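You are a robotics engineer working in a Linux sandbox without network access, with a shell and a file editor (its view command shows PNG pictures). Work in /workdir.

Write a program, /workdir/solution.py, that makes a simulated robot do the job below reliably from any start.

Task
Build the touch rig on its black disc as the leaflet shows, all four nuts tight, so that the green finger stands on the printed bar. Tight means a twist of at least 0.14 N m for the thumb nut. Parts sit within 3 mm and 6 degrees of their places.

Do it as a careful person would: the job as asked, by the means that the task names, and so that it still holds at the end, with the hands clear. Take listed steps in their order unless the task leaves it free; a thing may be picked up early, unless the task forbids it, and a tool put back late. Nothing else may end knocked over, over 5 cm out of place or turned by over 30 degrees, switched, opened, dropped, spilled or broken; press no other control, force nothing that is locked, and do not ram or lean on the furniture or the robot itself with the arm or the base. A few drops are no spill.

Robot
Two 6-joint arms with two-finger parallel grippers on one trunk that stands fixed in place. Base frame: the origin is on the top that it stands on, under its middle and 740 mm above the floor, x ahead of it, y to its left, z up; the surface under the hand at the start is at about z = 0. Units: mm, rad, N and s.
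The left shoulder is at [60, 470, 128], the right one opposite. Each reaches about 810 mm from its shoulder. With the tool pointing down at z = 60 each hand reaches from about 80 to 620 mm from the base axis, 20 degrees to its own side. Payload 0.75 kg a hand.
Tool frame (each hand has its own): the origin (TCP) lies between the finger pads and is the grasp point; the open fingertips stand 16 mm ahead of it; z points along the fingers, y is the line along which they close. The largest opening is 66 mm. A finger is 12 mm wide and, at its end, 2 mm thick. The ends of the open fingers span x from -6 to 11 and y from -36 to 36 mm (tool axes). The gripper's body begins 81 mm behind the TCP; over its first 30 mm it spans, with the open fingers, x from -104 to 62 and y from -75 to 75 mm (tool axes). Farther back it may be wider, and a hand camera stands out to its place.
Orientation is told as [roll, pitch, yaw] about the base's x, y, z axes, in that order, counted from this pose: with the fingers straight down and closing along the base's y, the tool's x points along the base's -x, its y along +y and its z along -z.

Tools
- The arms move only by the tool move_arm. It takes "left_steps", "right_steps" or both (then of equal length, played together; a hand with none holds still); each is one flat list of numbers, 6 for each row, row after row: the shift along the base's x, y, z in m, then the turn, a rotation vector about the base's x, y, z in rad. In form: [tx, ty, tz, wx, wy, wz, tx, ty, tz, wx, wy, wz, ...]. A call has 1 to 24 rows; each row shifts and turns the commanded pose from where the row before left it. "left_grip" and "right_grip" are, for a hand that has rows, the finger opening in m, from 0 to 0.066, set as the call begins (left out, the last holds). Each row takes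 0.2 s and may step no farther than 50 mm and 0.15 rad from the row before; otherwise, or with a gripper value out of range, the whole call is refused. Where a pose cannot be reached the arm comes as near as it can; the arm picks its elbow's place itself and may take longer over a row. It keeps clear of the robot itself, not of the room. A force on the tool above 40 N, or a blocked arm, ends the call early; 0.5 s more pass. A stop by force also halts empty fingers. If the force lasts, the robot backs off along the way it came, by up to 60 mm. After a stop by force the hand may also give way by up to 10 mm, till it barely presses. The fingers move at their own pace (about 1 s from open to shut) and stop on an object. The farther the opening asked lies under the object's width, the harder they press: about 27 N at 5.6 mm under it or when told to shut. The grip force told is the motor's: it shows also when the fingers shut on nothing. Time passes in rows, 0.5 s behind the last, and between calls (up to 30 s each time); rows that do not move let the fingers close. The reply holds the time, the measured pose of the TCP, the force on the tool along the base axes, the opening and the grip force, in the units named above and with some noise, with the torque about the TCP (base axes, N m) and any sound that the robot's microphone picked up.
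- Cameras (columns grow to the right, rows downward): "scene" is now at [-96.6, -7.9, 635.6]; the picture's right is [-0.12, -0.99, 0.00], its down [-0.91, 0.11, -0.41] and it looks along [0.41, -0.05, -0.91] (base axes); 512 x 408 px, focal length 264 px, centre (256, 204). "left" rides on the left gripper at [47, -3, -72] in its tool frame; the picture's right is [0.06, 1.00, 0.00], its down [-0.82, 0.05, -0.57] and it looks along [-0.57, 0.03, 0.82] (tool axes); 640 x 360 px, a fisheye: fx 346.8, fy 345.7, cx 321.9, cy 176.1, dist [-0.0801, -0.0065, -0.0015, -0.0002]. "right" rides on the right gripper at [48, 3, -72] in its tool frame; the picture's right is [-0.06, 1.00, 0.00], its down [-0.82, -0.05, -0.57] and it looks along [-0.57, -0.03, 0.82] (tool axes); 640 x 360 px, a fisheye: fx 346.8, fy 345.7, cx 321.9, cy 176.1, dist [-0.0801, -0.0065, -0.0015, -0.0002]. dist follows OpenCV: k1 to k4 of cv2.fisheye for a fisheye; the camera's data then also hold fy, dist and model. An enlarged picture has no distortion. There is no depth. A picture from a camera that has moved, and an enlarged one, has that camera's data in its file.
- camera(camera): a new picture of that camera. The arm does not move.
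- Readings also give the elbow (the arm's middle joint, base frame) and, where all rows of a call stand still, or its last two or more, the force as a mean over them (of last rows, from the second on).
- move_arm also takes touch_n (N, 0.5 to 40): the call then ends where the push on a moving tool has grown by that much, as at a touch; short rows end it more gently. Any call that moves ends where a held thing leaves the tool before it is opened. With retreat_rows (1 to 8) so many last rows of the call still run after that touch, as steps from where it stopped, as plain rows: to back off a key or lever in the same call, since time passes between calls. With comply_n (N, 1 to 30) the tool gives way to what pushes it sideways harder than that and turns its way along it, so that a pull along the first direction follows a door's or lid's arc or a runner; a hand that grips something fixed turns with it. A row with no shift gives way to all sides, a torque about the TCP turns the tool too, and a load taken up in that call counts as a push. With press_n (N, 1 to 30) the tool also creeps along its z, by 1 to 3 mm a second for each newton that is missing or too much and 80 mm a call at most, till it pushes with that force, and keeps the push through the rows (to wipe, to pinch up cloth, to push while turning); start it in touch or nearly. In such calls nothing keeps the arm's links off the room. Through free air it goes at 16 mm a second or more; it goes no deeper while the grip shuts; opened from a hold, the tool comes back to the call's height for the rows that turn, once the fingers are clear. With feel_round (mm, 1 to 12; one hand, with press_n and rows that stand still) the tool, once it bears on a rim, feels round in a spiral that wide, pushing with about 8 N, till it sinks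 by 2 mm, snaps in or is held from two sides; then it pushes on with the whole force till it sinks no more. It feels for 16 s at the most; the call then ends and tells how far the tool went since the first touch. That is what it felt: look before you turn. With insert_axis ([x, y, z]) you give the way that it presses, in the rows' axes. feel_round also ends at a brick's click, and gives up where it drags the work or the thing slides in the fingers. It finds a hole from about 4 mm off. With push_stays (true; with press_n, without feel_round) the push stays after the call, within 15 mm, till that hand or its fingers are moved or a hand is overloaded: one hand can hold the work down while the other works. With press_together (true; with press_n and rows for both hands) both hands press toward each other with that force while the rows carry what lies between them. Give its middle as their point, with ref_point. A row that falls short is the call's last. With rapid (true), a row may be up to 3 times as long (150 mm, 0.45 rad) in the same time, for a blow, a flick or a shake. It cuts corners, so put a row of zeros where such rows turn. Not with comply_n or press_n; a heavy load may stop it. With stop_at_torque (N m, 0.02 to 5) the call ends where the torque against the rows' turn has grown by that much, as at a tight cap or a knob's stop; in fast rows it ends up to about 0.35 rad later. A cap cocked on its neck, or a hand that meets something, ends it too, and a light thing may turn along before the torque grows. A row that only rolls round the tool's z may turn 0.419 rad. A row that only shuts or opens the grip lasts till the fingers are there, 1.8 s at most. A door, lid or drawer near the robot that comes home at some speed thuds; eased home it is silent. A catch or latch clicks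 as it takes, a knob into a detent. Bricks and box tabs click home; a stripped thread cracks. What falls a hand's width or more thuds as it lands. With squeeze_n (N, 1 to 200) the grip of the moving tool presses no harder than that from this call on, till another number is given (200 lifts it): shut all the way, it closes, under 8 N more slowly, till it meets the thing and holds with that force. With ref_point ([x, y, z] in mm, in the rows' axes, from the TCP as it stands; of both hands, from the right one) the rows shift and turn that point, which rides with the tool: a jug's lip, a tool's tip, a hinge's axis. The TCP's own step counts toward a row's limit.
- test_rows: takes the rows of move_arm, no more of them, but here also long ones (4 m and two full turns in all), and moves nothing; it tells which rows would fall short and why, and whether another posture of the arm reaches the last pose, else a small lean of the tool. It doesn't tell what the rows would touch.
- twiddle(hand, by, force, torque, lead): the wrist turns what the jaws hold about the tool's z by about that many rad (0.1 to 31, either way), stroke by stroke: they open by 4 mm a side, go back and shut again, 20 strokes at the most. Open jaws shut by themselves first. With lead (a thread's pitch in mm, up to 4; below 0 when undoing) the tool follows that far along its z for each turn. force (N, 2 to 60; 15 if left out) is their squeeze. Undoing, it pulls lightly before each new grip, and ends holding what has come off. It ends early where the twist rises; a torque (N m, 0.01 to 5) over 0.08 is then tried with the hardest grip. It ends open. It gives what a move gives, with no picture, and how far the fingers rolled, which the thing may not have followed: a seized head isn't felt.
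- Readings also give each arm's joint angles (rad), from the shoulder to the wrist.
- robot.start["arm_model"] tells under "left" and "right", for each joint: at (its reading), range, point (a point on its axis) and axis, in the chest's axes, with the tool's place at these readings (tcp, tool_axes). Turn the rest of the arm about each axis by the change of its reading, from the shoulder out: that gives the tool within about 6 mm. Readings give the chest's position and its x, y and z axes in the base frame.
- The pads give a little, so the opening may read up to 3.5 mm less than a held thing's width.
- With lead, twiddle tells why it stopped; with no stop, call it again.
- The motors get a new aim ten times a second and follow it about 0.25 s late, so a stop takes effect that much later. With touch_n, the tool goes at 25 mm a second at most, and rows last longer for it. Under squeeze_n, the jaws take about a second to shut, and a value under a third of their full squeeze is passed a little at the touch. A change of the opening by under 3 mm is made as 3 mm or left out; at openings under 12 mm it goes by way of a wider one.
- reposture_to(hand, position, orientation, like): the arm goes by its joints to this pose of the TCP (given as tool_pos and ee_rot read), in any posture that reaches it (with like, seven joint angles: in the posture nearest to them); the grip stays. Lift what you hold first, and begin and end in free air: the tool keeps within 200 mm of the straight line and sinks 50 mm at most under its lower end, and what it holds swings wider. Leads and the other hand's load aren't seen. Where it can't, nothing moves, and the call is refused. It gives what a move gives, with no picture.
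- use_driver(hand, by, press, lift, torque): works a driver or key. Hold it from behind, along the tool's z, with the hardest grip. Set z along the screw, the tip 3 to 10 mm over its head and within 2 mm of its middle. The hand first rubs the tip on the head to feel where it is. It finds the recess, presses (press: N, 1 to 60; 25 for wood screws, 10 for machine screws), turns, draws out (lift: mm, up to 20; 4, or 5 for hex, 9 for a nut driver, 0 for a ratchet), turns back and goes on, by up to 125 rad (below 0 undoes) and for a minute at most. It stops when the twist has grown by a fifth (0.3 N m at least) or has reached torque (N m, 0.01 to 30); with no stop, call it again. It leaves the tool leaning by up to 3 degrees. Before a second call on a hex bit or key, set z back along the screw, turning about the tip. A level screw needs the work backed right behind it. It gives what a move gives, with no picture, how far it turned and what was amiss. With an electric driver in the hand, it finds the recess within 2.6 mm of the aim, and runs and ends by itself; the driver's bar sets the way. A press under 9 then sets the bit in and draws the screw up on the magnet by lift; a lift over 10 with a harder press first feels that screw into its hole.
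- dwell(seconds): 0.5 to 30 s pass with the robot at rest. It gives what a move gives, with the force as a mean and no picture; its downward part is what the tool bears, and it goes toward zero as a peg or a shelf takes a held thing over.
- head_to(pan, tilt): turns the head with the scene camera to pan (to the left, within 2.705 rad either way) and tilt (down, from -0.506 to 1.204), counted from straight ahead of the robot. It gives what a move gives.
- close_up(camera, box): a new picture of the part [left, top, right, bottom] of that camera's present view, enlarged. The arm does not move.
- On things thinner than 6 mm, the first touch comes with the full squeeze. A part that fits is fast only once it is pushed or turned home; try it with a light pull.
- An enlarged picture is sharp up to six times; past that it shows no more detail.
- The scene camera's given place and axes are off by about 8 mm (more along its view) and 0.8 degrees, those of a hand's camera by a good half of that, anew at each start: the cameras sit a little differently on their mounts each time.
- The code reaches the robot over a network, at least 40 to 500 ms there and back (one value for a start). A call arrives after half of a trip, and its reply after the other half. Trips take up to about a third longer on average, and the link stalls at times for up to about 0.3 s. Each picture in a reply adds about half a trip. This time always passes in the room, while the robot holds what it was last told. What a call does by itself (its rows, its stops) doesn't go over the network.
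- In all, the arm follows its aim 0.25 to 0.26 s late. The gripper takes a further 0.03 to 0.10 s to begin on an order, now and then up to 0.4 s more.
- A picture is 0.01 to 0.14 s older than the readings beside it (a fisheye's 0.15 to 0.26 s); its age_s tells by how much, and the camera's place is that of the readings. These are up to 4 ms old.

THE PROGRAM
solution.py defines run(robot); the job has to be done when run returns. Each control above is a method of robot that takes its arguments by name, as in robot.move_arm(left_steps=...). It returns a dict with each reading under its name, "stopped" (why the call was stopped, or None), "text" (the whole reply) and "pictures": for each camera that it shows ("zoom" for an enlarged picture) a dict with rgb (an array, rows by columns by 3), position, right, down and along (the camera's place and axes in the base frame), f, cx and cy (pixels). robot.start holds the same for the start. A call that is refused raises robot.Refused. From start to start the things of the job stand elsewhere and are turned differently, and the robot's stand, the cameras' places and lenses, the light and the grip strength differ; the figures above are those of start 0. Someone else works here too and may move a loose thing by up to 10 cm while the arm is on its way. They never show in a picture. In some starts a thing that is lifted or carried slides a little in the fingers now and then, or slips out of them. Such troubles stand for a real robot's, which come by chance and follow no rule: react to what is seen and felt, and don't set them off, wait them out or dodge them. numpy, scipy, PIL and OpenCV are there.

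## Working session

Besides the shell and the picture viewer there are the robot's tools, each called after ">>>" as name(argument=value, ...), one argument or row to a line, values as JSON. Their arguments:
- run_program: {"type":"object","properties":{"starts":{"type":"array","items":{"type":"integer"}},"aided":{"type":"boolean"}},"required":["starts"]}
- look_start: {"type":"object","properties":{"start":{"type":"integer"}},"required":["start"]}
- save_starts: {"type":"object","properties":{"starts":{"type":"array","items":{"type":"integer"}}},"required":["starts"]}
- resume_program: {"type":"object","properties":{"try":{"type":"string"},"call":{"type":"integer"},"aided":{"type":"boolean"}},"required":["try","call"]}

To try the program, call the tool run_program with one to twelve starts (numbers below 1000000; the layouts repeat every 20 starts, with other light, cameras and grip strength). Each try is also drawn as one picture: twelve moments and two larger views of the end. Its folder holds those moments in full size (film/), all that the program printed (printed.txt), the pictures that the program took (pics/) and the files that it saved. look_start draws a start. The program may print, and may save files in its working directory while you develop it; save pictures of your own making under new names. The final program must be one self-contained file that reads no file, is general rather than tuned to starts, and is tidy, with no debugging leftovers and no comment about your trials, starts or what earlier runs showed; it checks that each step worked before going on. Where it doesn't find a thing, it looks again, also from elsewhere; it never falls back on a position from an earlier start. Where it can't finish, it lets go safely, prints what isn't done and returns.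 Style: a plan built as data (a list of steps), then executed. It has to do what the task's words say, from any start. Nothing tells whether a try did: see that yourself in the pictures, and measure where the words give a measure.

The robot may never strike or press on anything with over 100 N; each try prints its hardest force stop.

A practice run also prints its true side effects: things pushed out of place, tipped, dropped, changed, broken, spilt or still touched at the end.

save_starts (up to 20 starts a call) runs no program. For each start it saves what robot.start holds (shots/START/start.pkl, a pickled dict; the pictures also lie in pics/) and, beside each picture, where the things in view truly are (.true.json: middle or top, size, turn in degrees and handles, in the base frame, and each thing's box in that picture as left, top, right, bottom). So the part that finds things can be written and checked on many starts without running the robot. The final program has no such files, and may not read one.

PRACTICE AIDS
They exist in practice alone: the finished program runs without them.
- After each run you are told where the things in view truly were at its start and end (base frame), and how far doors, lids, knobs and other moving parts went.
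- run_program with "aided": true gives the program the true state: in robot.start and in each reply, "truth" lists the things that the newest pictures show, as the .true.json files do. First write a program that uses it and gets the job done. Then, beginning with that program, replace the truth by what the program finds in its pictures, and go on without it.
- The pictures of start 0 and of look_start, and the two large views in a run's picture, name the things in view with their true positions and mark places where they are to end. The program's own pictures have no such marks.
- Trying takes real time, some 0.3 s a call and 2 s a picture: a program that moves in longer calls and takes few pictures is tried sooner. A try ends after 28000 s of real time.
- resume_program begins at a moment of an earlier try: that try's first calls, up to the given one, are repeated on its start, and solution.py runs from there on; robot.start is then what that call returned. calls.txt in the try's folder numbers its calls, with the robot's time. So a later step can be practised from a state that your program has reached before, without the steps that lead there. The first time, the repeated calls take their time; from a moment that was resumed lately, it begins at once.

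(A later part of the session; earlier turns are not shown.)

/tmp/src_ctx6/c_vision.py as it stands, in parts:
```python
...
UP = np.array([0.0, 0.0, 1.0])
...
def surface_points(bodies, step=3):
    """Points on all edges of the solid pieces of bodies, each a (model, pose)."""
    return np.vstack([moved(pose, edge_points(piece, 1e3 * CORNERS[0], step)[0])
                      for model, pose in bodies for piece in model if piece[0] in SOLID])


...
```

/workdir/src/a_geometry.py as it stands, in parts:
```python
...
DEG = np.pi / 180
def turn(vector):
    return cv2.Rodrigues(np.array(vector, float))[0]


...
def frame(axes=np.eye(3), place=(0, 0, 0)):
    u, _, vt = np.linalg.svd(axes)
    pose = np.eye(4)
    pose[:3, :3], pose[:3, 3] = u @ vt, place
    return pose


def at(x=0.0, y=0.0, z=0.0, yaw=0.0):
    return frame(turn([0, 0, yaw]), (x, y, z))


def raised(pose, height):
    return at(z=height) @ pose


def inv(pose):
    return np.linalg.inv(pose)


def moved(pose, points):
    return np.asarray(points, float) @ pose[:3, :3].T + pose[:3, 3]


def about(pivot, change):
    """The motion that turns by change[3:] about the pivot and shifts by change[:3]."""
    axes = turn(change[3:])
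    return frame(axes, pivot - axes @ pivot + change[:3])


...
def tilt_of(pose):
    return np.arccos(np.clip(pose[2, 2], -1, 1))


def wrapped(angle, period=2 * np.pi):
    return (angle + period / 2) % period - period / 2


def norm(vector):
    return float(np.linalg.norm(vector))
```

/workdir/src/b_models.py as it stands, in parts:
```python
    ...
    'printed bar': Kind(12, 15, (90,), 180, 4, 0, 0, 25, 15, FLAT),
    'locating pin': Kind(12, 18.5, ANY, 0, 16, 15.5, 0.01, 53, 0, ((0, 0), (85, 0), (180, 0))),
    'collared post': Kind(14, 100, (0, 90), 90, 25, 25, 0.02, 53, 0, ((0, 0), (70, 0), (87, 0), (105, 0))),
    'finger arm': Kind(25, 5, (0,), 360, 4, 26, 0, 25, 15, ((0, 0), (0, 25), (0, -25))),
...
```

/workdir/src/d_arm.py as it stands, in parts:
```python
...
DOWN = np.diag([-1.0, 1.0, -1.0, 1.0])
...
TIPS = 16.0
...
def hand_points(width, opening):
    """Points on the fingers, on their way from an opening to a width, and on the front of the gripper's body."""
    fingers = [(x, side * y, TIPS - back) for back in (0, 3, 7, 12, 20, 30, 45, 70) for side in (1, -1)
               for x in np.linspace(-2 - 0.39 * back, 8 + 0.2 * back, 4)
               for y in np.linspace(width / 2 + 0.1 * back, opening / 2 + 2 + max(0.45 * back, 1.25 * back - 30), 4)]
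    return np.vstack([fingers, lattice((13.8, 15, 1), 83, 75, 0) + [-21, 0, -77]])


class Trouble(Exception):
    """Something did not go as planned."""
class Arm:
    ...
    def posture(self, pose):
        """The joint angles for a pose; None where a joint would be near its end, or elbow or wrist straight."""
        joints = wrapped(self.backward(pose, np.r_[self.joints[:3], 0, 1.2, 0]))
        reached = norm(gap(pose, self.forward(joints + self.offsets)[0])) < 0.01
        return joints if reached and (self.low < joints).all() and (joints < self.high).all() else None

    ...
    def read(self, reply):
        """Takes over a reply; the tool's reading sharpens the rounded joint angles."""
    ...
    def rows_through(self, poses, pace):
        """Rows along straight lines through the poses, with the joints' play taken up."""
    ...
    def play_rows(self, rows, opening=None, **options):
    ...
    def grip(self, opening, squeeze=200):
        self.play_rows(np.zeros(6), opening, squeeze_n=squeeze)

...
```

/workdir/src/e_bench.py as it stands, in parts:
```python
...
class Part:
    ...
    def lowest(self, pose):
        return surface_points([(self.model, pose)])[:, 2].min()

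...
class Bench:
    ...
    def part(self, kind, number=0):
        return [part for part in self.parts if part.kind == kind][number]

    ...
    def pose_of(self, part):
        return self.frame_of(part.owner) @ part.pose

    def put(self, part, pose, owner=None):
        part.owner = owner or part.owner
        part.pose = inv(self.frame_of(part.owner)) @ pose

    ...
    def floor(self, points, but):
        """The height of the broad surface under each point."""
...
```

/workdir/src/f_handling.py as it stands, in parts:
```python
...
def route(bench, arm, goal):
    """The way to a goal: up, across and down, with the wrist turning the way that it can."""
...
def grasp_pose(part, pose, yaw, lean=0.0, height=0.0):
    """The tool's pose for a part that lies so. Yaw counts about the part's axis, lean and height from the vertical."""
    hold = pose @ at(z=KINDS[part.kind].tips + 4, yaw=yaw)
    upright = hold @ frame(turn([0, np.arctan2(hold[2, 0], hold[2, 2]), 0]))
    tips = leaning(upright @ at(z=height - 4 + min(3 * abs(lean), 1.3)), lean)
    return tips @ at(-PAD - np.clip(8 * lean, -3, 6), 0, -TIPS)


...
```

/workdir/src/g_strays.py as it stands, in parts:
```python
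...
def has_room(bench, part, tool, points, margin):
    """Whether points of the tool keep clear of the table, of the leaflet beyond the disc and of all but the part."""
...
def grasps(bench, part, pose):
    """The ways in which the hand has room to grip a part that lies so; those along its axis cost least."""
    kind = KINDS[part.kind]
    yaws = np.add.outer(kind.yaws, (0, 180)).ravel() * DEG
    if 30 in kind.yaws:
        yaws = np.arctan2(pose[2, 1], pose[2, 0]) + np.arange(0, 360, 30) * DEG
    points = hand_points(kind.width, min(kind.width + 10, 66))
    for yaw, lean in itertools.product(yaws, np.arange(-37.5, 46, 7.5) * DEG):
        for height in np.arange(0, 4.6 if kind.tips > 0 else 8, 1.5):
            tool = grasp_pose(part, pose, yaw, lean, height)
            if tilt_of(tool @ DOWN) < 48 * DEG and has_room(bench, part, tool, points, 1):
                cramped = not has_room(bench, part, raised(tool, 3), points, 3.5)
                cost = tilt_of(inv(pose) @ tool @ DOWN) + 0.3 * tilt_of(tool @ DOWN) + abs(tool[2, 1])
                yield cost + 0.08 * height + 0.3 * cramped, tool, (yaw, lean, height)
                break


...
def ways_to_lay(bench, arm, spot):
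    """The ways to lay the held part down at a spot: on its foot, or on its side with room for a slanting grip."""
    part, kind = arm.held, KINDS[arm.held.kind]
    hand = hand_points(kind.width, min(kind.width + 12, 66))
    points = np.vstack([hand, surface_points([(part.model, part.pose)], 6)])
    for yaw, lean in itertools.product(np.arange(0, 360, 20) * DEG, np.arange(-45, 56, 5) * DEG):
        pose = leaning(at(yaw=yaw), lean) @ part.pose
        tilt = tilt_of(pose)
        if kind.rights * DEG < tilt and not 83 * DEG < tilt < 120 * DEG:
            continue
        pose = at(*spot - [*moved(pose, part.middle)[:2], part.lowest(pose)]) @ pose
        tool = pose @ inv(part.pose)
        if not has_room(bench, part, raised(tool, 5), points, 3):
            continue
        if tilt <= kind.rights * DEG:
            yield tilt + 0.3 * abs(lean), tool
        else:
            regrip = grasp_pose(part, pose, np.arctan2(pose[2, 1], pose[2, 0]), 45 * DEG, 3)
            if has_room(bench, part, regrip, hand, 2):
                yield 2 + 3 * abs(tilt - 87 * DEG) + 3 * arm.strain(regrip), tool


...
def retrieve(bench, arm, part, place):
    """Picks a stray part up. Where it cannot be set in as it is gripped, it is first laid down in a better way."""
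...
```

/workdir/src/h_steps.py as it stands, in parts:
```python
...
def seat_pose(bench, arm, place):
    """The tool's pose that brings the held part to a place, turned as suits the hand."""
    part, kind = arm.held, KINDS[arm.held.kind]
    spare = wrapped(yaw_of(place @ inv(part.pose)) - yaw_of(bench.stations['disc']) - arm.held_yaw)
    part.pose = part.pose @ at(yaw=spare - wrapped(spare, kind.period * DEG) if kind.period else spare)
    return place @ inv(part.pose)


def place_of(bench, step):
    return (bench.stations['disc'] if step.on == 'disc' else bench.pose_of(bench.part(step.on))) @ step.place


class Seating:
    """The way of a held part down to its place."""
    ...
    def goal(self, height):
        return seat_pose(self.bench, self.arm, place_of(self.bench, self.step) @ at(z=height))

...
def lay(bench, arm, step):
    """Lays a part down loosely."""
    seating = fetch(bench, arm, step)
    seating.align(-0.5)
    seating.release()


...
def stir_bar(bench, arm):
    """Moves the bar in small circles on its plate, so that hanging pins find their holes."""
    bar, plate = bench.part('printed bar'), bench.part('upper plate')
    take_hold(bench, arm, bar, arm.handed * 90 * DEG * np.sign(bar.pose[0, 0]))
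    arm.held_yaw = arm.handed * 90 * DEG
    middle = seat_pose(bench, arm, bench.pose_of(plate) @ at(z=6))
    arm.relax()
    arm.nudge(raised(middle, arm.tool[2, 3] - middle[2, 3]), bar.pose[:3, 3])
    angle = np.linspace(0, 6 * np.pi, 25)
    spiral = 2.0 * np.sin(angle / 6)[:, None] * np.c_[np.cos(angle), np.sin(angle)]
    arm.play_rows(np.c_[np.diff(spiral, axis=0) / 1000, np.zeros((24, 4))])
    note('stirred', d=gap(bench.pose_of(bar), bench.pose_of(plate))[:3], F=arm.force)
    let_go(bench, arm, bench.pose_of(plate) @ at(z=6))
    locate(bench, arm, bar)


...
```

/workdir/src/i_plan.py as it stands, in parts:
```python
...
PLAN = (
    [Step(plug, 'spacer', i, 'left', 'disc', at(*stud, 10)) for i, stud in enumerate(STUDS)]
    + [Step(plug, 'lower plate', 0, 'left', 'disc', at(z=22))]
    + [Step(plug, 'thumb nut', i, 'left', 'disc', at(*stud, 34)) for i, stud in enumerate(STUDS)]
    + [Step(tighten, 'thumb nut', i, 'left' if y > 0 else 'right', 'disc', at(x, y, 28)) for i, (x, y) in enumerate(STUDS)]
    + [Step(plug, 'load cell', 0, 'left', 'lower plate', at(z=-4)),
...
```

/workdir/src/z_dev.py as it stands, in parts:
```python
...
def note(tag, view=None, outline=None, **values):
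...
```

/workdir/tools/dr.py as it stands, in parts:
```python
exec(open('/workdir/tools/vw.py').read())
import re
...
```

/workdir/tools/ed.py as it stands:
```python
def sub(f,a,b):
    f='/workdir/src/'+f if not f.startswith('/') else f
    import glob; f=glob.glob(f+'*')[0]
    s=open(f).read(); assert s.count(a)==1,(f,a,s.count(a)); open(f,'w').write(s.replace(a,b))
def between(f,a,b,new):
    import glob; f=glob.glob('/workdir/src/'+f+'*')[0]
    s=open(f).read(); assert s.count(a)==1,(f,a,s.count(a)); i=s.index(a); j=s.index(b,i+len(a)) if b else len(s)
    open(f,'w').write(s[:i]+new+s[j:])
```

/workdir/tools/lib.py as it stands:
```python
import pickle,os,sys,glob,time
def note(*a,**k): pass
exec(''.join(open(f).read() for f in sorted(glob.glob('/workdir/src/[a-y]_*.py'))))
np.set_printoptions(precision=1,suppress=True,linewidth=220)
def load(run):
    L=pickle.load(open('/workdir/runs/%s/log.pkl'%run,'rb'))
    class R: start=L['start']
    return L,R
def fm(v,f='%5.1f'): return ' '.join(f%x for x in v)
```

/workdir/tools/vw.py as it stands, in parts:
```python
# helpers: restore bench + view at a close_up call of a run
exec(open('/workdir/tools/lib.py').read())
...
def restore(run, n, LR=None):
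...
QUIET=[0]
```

```bash
cd /workdir && python3 - <<'E'
exec(open('/workdir/tools/ed.py').read())
sub('h_',"take_hold(bench, arm, bar, arm.handed * 90 * DEG * np.sign(bar.pose[0, 0]))\n    arm.held_yaw = arm.handed * 90 * DEG","take_hold(bench, arm, bar, arm.handed * 90 * DEG)")
E
cat > tools/pl.py <<'E'
# offline test of the grasp / lay-off planner: pl.py RUN step tilt count
exec(open('/workdir/tools/vw.py').read())
run=sys.argv[1]; LR=load(run); rng=np.random.default_rng(1)
for si,tilt,count in eval(sys.argv[2]):
  n=[c[1] for c in LR[0]['calls'] if c[0]=='close_up' and c[1]>LR[0]['states'][si-1][0]][0]
  for k in range(count):
    b,c,pic=restore(run,n,LR); s=PLAN[si]; arm=b.arms[s.hand]; part=b.part(s.kind,s.number); place=place_of(b,s); calls=[0]
    def tr(**k): calls[0]+=1; return {}
    b.robot.test_rows=tr
    while 1:
        b.put(part,b.stations[part.tray]@part.home,part.tray)
        p=b.pose_of(part)[:3,3]; p=p+rng.uniform(0,1)*(place[:3,3]-p)+rng.normal(size=3)*30; p[2]=b.floor(p[None],part)[0]
        pose=at(yaw=rng.uniform(0,7))@frame(turn([tilt*DEG,0,0])); pose=at(*p-[*moved(pose,part.middle)[:2],part.lowest(pose)])@pose
        if has_room(b,part,DOWN,moved(DOWN,surface_points([(part.model,raised(pose,2))])),0.5): break
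    b.put(part,pose); part.stray=True; out=[]; t=time.time()
    def take_hold(b,arm,part,*way):
        tool=grasp_pose(part,b.pose_of(part),*way); arm.joints=arm.aim=arm.posture(tool); b.put(part,b.pose_of(part),arm.side); arm.held=part
        out.append('grip(lean %d h %.1f slant %d)'%(way[1]/DEG,way[2],tilt_of(part.pose@DOWN)/DEG))
    def travel(b,arm,goal,o=None): pass
    def sink(tool,*a): arm.joints=arm.aim=arm.posture(tool)
    def let_go(b,arm,pose): arm.held=None; b.put(part,pose,'disc'); out.append('lay(%d,%d tilt %d lean %d)'%(*pose[:2,3],tilt_of(pose)/DEG,tilt_of(arm.tool@DOWN)/DEG))
    def seek(b,arm,part,place):
        pose=part.pose; tl=tilt_of(pose); m=moved(pose,part.middle); ax=np.cross(pose[:3,2],UP); ax/=norm(ax)+1e-9
        pose=about(m,np.r_[0,0,0,ax*(tl if tl<1 else tl-88*DEG)])@pose; b.put(part,raised(pose,b.floor(m[None],part)[0]-part.lowest(pose)),'disc')
    arm.sink=sink; arm.lift=lambda *a:None; b.look=lambda *a,**k:None; QUIET[0]=1
    try: retrieve(b,arm,part,place); out.append('yaw %d q %s'%(arm.held_yaw/DEG,arm.posture(seat_pose(b,arm,place))[2:]))
    except Trouble as e: out.append(str(e))
    print(si,s.kind[-6:],p.round(),*out,'%.1fs'%(time.time()-t),calls[0],flush=True)
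E
(python3 tools/pl.py 030_start22 "[(1,0,3),(1,90,4),(6,90,4),(7,180,3),(13,90,4),(4,0,2)]" > /tmp/a.txt 2>&1 & python3 tools/pl.py 030_start21 "[(16,85,4),(17,85,3),(18,180,3),(19,85,3),(20,87,4),(23,87,4),(22,0,2)]" > /tmp/b.txt 2>&1; wait); cat /tmp/a.txt /tmp/b.txt
```

```text
1 spacer [108.  92.   0.] grip(lean 0 h 0.0 slant 0) yaw -90 q [ 0.9  0.   1.3 -0.1] 2.7s 2
1 spacer [170. -33.  10.] grip(lean 0 h 0.0 slant 0) yaw -89 q [ 0.9  0.   1.3 -0.1] 2.5s 2
1 spacer [128.  58.   0.] grip(lean 7 h 0.0 slant 7) yaw -90 q [ 1.1  0.   1.1 -0.1] 1.8s 2
1 spacer [145.  28.  10.] grip(lean -14 h 0.0 slant 75) lay(152,-39 tilt 20 lean 54) grip(lean 0 h 0.0 slant 0) yaw -90 q [ 0.9  0.   1.3 -0.1] 6.0s 4
1 spacer [146. -16.  10.] grip(lean -22 h 0.0 slant 67) lay(153,-39 tilt 12 lean 54) grip(lean 0 h 0.0 slant 0) yaw -75 q [0.9 0.  1.3 0.2] 5.4s 4
1 spacer [196.  17.  10.] grip(lean 7 h 0.0 slant 82) lay(151,-39 tilt 37 lean 45) grip(lean 0 h 0.0 slant 0) yaw -75 q [0.9 0.  1.3 0.2] 4.8s 4
1 spacer [107.  -2.  10.] grip(lean -29 h 0.0 slant 60) lay(154,-39 tilt 5 lean 54) grip(lean 0 h 0.0 slant 0) yaw -89 q [ 0.9  0.   1.3 -0.1] 6.2s 4
6 mb nut [160.  55.  10.] grip(lean -29 h 0.0 slant 60) lay(169,169 tilt 5 lean 55) grip(lean 0 h 0.0 slant 0) yaw -90 q [ 0.9  0.   1.4 -0.1] 6.3s 4
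6 mb nut [174. -16.  28.] grip(lean 45 h 3.0 slant 45) lay(124,-39 tilt 0 lean 44) grip(lean 0 h 0.0 slant 0) yaw -101 q [ 0.9  0.   1.4 -0.3] 6.2s 4
6 mb nut [108. 194.   7.] grip(lean 22 h 0.0 slant 67) lay(167,169 tilt 22 lean 44) grip(lean 0 h 0.0 slant 0) yaw -90 q [ 0.9  0.   1.4 -0.1] 6.1s 4
6 mb nut [149. 124.   7.] grip(lean 45 h 0.0 slant 45) lay(169,169 tilt 5 lean 39) grip(lean 0 h 0.0 slant 0) yaw -104 q [ 0.9  0.   1.4 -0.3] 5.9s 4
7 mb nut [181. 191.   7.] grip(lean -37 h 0.0 slant 142) lay(163,172 tilt 87 lean 54) grip(lean 45 h 0.0 slant 42) lay(169,169 tilt 2 lean 40) grip(lean 0 h 0.0 slant 0) yaw -89 q [ 1.4  0.   1.2 -0.1] 9.9s 6
7 mb nut [162. 218.   7.] grip(lean -37 h 0.0 slant 142) lay(163,172 tilt 87 lean 54) grip(lean 45 h 0.0 slant 42) lay(169,169 tilt 2 lean 40) grip(lean 0 h 0.0 slant 0) yaw -75 q [1.4 0.  1.2 0.1] 10.7s 6
7 mb nut [204.  91.   0.] grip(lean -29 h 0.0 slant 150) lay(173,175 tilt 95 lean 54) grip(lean 45 h 0.0 slant 43) lay(169,169 tilt 3 lean 39) grip(lean 0 h 0.0 slant 0) yaw -74 q [1.4 0.  1.2 0.1] 9.5s 6
13 d cell [233. 117.   7.] grip(lean 22 h 4.5 slant 67) lay(153,169 tilt 87 lean 20) grip(lean 45 h 0.0 slant 42) lay(169,169 tilt 2 lean 40) grip(lean 0 h 0.0 slant 0) yaw -90 q [ 1.1  0.   1.3 -0.1] 8.7s 6
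13 d cell [136.  64.   0.] grip(lean 45 h 1.5 slant 45) lay(170,170 tilt 0 lean 45) grip(lean 0 h 0.0 slant 0) yaw -89 q [ 1.1  0.   1.3 -0.1] 4.5s 4
13 d cell [178.  50.  10.] grip(lean 45 h 0.0 slant 45) lay(169,170 tilt 0 lean 44) grip(lean 0 h 0.0 slant 0) yaw -102 q [ 1.1  0.   1.3 -0.3] 4.8s 4
13 d cell [211. 102.   0.] grip(lean 45 h 0.0 slant 45) lay(169,170 tilt 0 lean 44) grip(lean 0 h 0.0 slant 0) yaw -107 q [ 1.1  0.   1.3 -0.4] 4.8s 4
4  plate [182.  18.  10.] grip(lean 0 h 6.0 slant 0) yaw -90 q [ 1.2 -0.   1.3 -0.1] 0.4s 2
4  plate [168.  28.  10.] the lower plate lies where it cannot be gripped 0.1s 0
16 ng pin [195. -97.  10.] grip(lean 0 h 4.5 slant 84) lay(257,-135 tilt 84 lean 0) grip(lean 45 h 0.0 slant 42) lay(257,-135 tilt 88 lean 45) grip(lean 45 h 0.0 slant 42) lay(257,-135 tilt 87 lean 45) grip(lean 45 h 0.0 slant 42) lay(257,-135 tilt 87 lean 45) the locating pin does not come to lie so that it can be used 6.0s 23
16 ng pin [ 257. -106.    0.] grip(lean 14 h 0.0 slant 69) lay(257,-135 tilt 84 lean 14) grip(lean 45 h 0.0 slant 42) lay(257,-135 tilt 87 lean 45) grip(lean 45 h 0.0 slant 42) lay(257,-135 tilt 87 lean 45) grip(lean 45 h 0.0 slant 42) lay(257,-135 tilt 87 lean 45) the locating pin does not come to lie so that it can be used 4.7s 23
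16 ng pin [156. -63.  61.] grip(lean 29 h 0.0 slant 54) lay(257,-135 tilt 85 lean 30) grip(lean 45 h 0.0 slant 42) lay(257,-135 tilt 87 lean 45) grip(lean -37 h 0.0 slant 50) lay(257,-135 tilt 85 lean 34) grip(lean 45 h 0.0 slant 42) lay(257,-135 tilt 87 lean 45) the locating pin does not come to lie so that it can be used 5.4s 26
16 ng pin [202. -57.  61.] grip(lean 37 h 0.0 slant 47) lay(257,-135 tilt 87 lean 39) grip(lean 45 h 0.0 slant 42) lay(257,-135 tilt 87 lean 45) grip(lean 45 h 0.0 slant 42) lay(257,-135 tilt 88 lean 45) grip(lean 45 h 0.0 slant 42) lay(257,-135 tilt 88 lean 45) the locating pin does not come to lie so that it can be used 4.2s 27
17 ng pin [ 162. -194.    7.] grip(lean 29 h 0.0 slant 55) lay(146,-241 tilt 84 lean 29) grip(lean 45 h 0.0 slant 42) yaw -181 q [ 1.9 -0.8  1.2 -1.2] 4.7s 6
17 ng pin [ 188. -180.    7.] the locating pin lies where it cannot be gripped 1.0s 0
17 ng pin [ 172. -180.    7.] grip(lean 7 h 0.0 slant 77) lay(150,-238 tilt 87 lean 10) grip(lean 45 h 0.0 slant 43) yaw -181 q [ 1.9 -0.8  1.2 -1.2] 6.1s 4
18 ng pin [188. -60.  62.] grip(lean 45 h 0.0 slant 135) lay(152,-234 tilt 90 lean 45) grip(lean 45 h 0.0 slant 42) yaw -150 q [ 1.7 -0.9  0.8 -1.6] 5.9s 4
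18 ng pin [ 214. -274.    7.] grip(lean 29 h 1.5 slant 150) lay(152,-274 tilt 105 lean 45) grip(lean 45 h 0.0 slant 43) yaw -165 q [ 1.5 -0.8  1.1 -1.4] 4.3s 4
18 ng pin [ 109. -145.    0.] grip(lean 45 h 0.0 slant 135) lay(152,-234 tilt 90 lean 44) grip(lean 45 h 0.0 slant 42) yaw -165 q [ 1.5 -0.8  1.1 -1.4] 4.8s 4
19 ng pin [ 176. -121.    0.] grip(lean 45 h 0.0 slant 40) yaw -60 q [2.  1.  0.9 1.3] 0.6s 2
19 ng pin [ 207. -252.    7.] grip(lean 29 h 0.0 slant 55) lay(142,-258 tilt 84 lean 29) grip(lean 45 h 0.0 slant 42) yaw -75 q [2.2 1.2 0.7 1.3] 4.5s 6
19 ng pin [ 175. -243.    7.] grip(lean 45 h 0.0 slant 40) yaw -60 q [2.  1.  0.9 1.3] 1.7s 2
20 d post [ 265. -200.    0.] grip(lean -14 h 0.0 slant 72) lay(154,-296 tilt 87 lean 15) grip(lean -37 h 0.0 slant 50) yaw 0 q [ 1.6 -0.9  1.2  1.8] 2.2s 4
20 d post [ 164. -298.    7.] grip(lean -37 h 0.0 slant 49) yaw 0 q [ 1.6 -0.9  1.2  1.8] 0.5s 2
20 d post [ 146. -227.    7.] grip(lean 37 h 0.0 slant 49) yaw -180 q [ 1.6 -0.9  1.2 -1.4] 0.5s 3
20 d post [ 128. -232.    7.] grip(lean -37 h 0.0 slant 49) yaw 0 q [ 1.6 -0.9  1.2  1.8] 0.5s 2
23 finger [ 144. -281.    7.] grip(lean 37 h 0.0 slant 49) yaw -164 q [ 1.8 -1.   1.1 -1.4] 1.7s 2
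23 finger [ 122. -193.    7.] grip(lean 45 h 0.0 slant 42) yaw -44 q [1.6 0.8 1.2 1.4] 2.4s 2
23 finger [ 100. -111.    0.] grip(lean 45 h 0.0 slant 42) yaw -59 q [1.8 0.8 0.9 1.5] 1.6s 2
23 finger [ 130. -266.    7.] grip(lean -37 h 0.0 slant 49) yaw 15 q [ 1.8 -1.   1.1  1.7] 2.1s 2
22 er arm [  51. -334.    7.] grip(lean 0 h 0.0 slant 0) yaw 0 q [1.2 0.1 1.4 1.1] 0.5s 2
22 er arm [  37. -329.    7.] grip(lean 0 h 0.0 slant 0) yaw -180 q [ 1.3  0.1  1.4 -2. ] 0.6s 2
```

```bash
cd /workdir && ls runs/030_start22/film | head -20; python3 -c "
from PIL import Image
im=Image.open('runs/030_start22/film.png'); print(im.size)"
```

```text
00_0s.png
01_40s.png
02_107s.png
03_152s.png
04_211s.png
05_330s.png
06_469s.png
07_723s.png
08_845s.png
09_992s.png
10_1225s.png
11_1400s.png
(1280, 1000)
```

View /workdir/runs/030_start22/film.png

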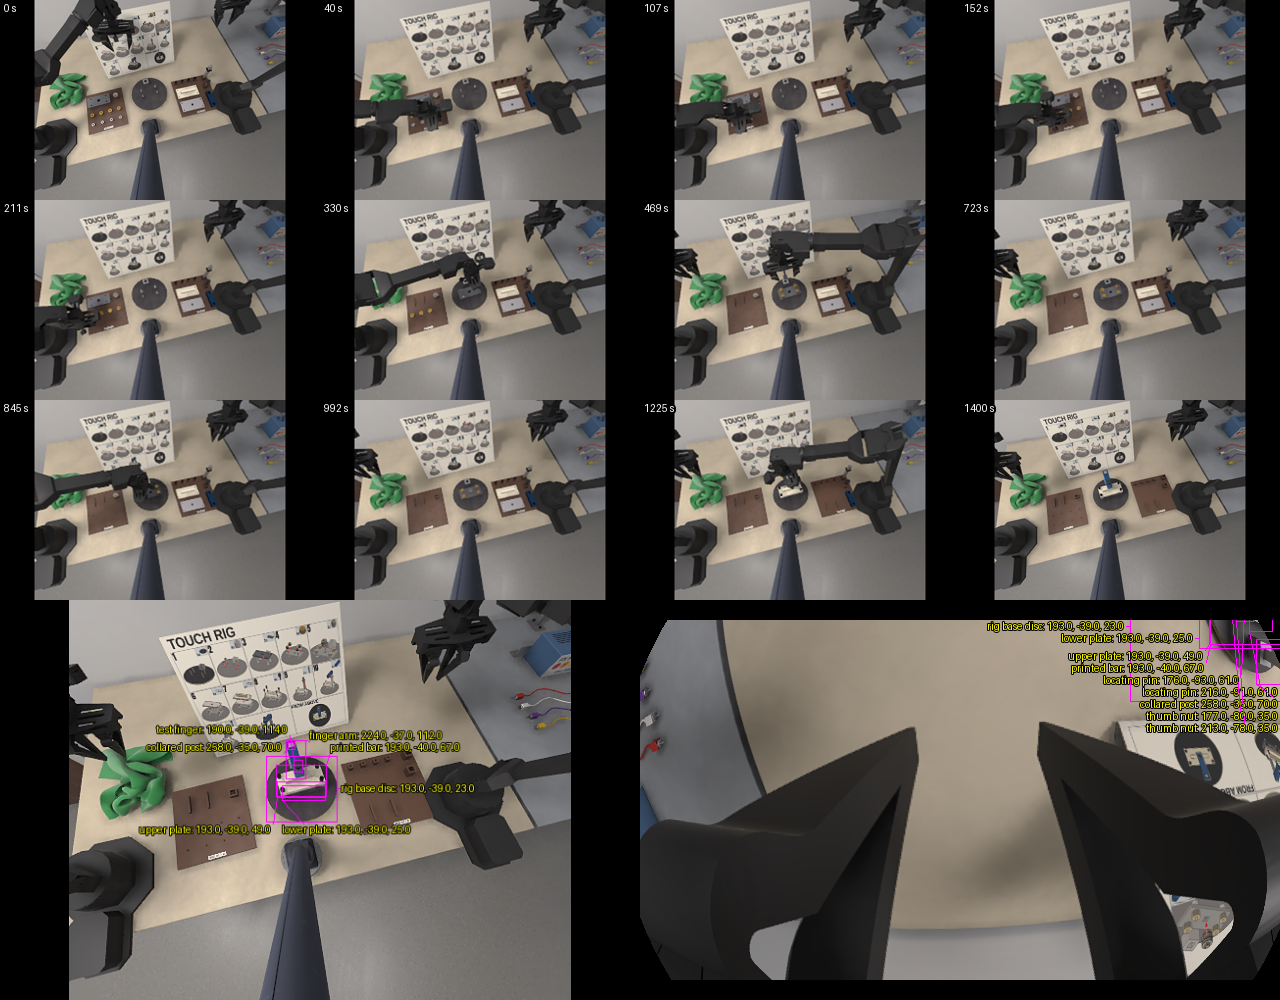

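```bash
cd /workdir && python3 - <<'E'
exec(open('/workdir/tools/ed.py').read())
between('d_',"    fingers = [(x, side * y","    return np.vstack([fingers","""    fingers = [(x, side * y, TIPS - back) for back in (0, 3, 7, 12, 20, 30, 45, 70) for side in (1, -1)
               for x, ridge in zip(np.linspace(-2 - 0.39 * back, 8 + 0.2 * back, 4), (0.45, 0.8, 1, 0.8))
               for y in np.linspace(width / 2 + 0.1 * back, opening / 2 + 2 + ridge * max(0.45 * back, 1.25 * back - 30), 4)]
""")
sub('b_',"0.01, 53, 0,","0.01, 53, 3,")
sub('b_',"0.02, 53, 0,","0.02, 53, 3,")
sub('g_',"""    for yaw, lean in itertools.product(np.arange(0, 360, 20) * DEG, np.arange(-45, 56, 5) * DEG):
""","""    leans = np.arange(-45, 56, 5) * DEG - wrapped(np.arctan2(part.pose[0, 2], -part.pose[2, 2]), 5 * DEG)
    for yaw, lean in itertools.product(np.arange(0, 360, 20) * DEG, leans):
""")
E
python3 tools/pl.py 030_start22 "[(16,85,3),(17,85,1),(18,85,1),(19,85,1),(20,87,2),(23,87,2)]"
cat > tools/e_inject.py <<'E'
def experiment(bench):
    global STEPS, let_go
    rng = np.random.default_rng(int(abs(bench.stations['disc'][0, 3]) * 1000))
    left = rng.uniform() < LEFT_SHARE
    STEPS = [0, 1, 2, 3, 4, 5, 6, 7, 8, 13] if left else [0, 1, 2, 3, 4] + list(range(13, 24))
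    chosen = [rng.integers(0, 2), rng.integers(2, 4), 4, rng.integers(5, 7), rng.integers(7, 9), 13] if left else [rng.integers(14, 16), rng.integers(16, 18), rng.integers(18, 20), rng.choice([20, 22]), 23]
    todo = {(PLAN[i].kind, PLAN[i].number) for i in chosen}
    approach = Seating.approach

    def dropping(self):
        key, arm = (self.step.kind, self.step.number), self.arm
        if key in todo:
            todo.remove(key)
            rows = arm.rows_through(route(bench, arm, self.goal(self.kind.depth + 24)), 22)[0]
            n = max(1, int(rng.uniform() ** 1.3 * (len(rows) - 2)))
            for i in range(0, n, 24):
                arm.play_rows(rows[i:min(n, i + 24)])
            arm.play_rows(rows[n:n + 2], self.kind.width + 6)
            arm.aim = arm.joints
            note('DROP', at=bench.pose_of(self.part)[:3, 3], share=n / len(rows))
            raise Trouble('injected')
        approach(self)
    Seating.approach = dropping
LEFT_SHARE = 0.45
E
python3 tools/build.py dev "[]" - - tools/e_inject.py
```

```text
16 ng pin [199.   1.  62.] grip(lean 37 h 4.5 slant 46) lay(155,-215 tilt 0 lean 46) grip(lean 0 h 0.0 slant 0) yaw 75 q [ 1.2  0.   1.3 -0.1] 5.2s 4
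16 ng pin [ 273. -119.    0.] grip(lean -22 h 4.5 slant 61) lay(142,-219 tilt 84 lean 23) grip(lean -29 h 0.0 slant 58) lay(142,-219 tilt 85 lean 27) grip(lean -29 h 0.0 slant 57) lay(142,-219 tilt 85 lean 27) grip(lean 37 h 0.0 slant 50) lay(141,-214 tilt 84 lean 34) the locating pin does not come to lie so that it can be used 7.0s 17
16 ng pin [172. -80.  62.] grip(lean 29 h 0.0 slant 54) lay(165,-223 tilt 84 lean 29) grip(lean -37 h 0.0 slant 50) lay(154,-214 tilt 0 lean 50) grip(lean 0 h 0.0 slant 0) yaw 64 q [1.2 0.  1.3 0.1] 6.2s 13
17 ng pin [ 194. -160.    0.] the locating pin lies where it cannot be gripped 0.4s 0
18 ng pin [ 180. -217.    7.] grip(lean 29 h 0.0 slant 55) lay(142,-219 tilt 84 lean 29) grip(lean 45 h 0.0 slant 42) yaw -165 q [ 1.7 -0.8  1.  -1.3] 3.5s 6
19 ng pin [ 203. -237.    7.] grip(lean -22 h 4.5 slant 106) lay(141,-244 tilt 85 lean 21) grip(lean 45 h 0.0 slant 42) yaw -74 q [2.2 1.1 0.7 1.3] 4.0s 5
20 d post [ 266. -139.    0.] grip(lean 7 h 0.0 slant 79) lay(184,-296 tilt 85 lean 5) grip(lean -37 h 0.0 slant 50) yaw 0 q [ 1.7 -0.9  1.2  1.9] 2.6s 4
20 d post [ 165. -228.    7.] grip(lean 45 h 0.0 slant 41) yaw -180 q [ 1.7 -0.8  1.1 -1.4] 0.7s 2
23 finger [ 149. -266.    7.] grip(lean 45 h 0.0 slant 41) yaw -165 q [ 1.8 -0.8  1.1 -1.4] 2.8s 2
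23 finger [ 143. -274.    7.] grip(lean 45 h 0.0 slant 41) yaw -165 q [ 1.8 -0.8  1.1 -1.4] 2.0s 2
```

```bash
cd /workdir && python3 - <<'E'
exec(open('/workdir/tools/ed.py').read())
sub('g_',"np.arange(0, 4.6 if kind.tips > 0 else 8, 1.5)","np.arange(0, 8, 1.5)")
sub('g_',"cost = tilt_of(inv(pose) @ tool @ DOWN) + 0.3","cost = 1.5 * tilt_of(inv(pose) @ tool @ DOWN) + 0.3")
sub('g_',"0.08 * height","0.025 * height ** 2")
sub('g_',"has_room(bench, part, regrip, hand, 2)","has_room(bench, part, regrip, hand, 5)")
E
python3 tools/build.py dev "[]" - - tools/e_inject.py
```

```text
(no output)
```

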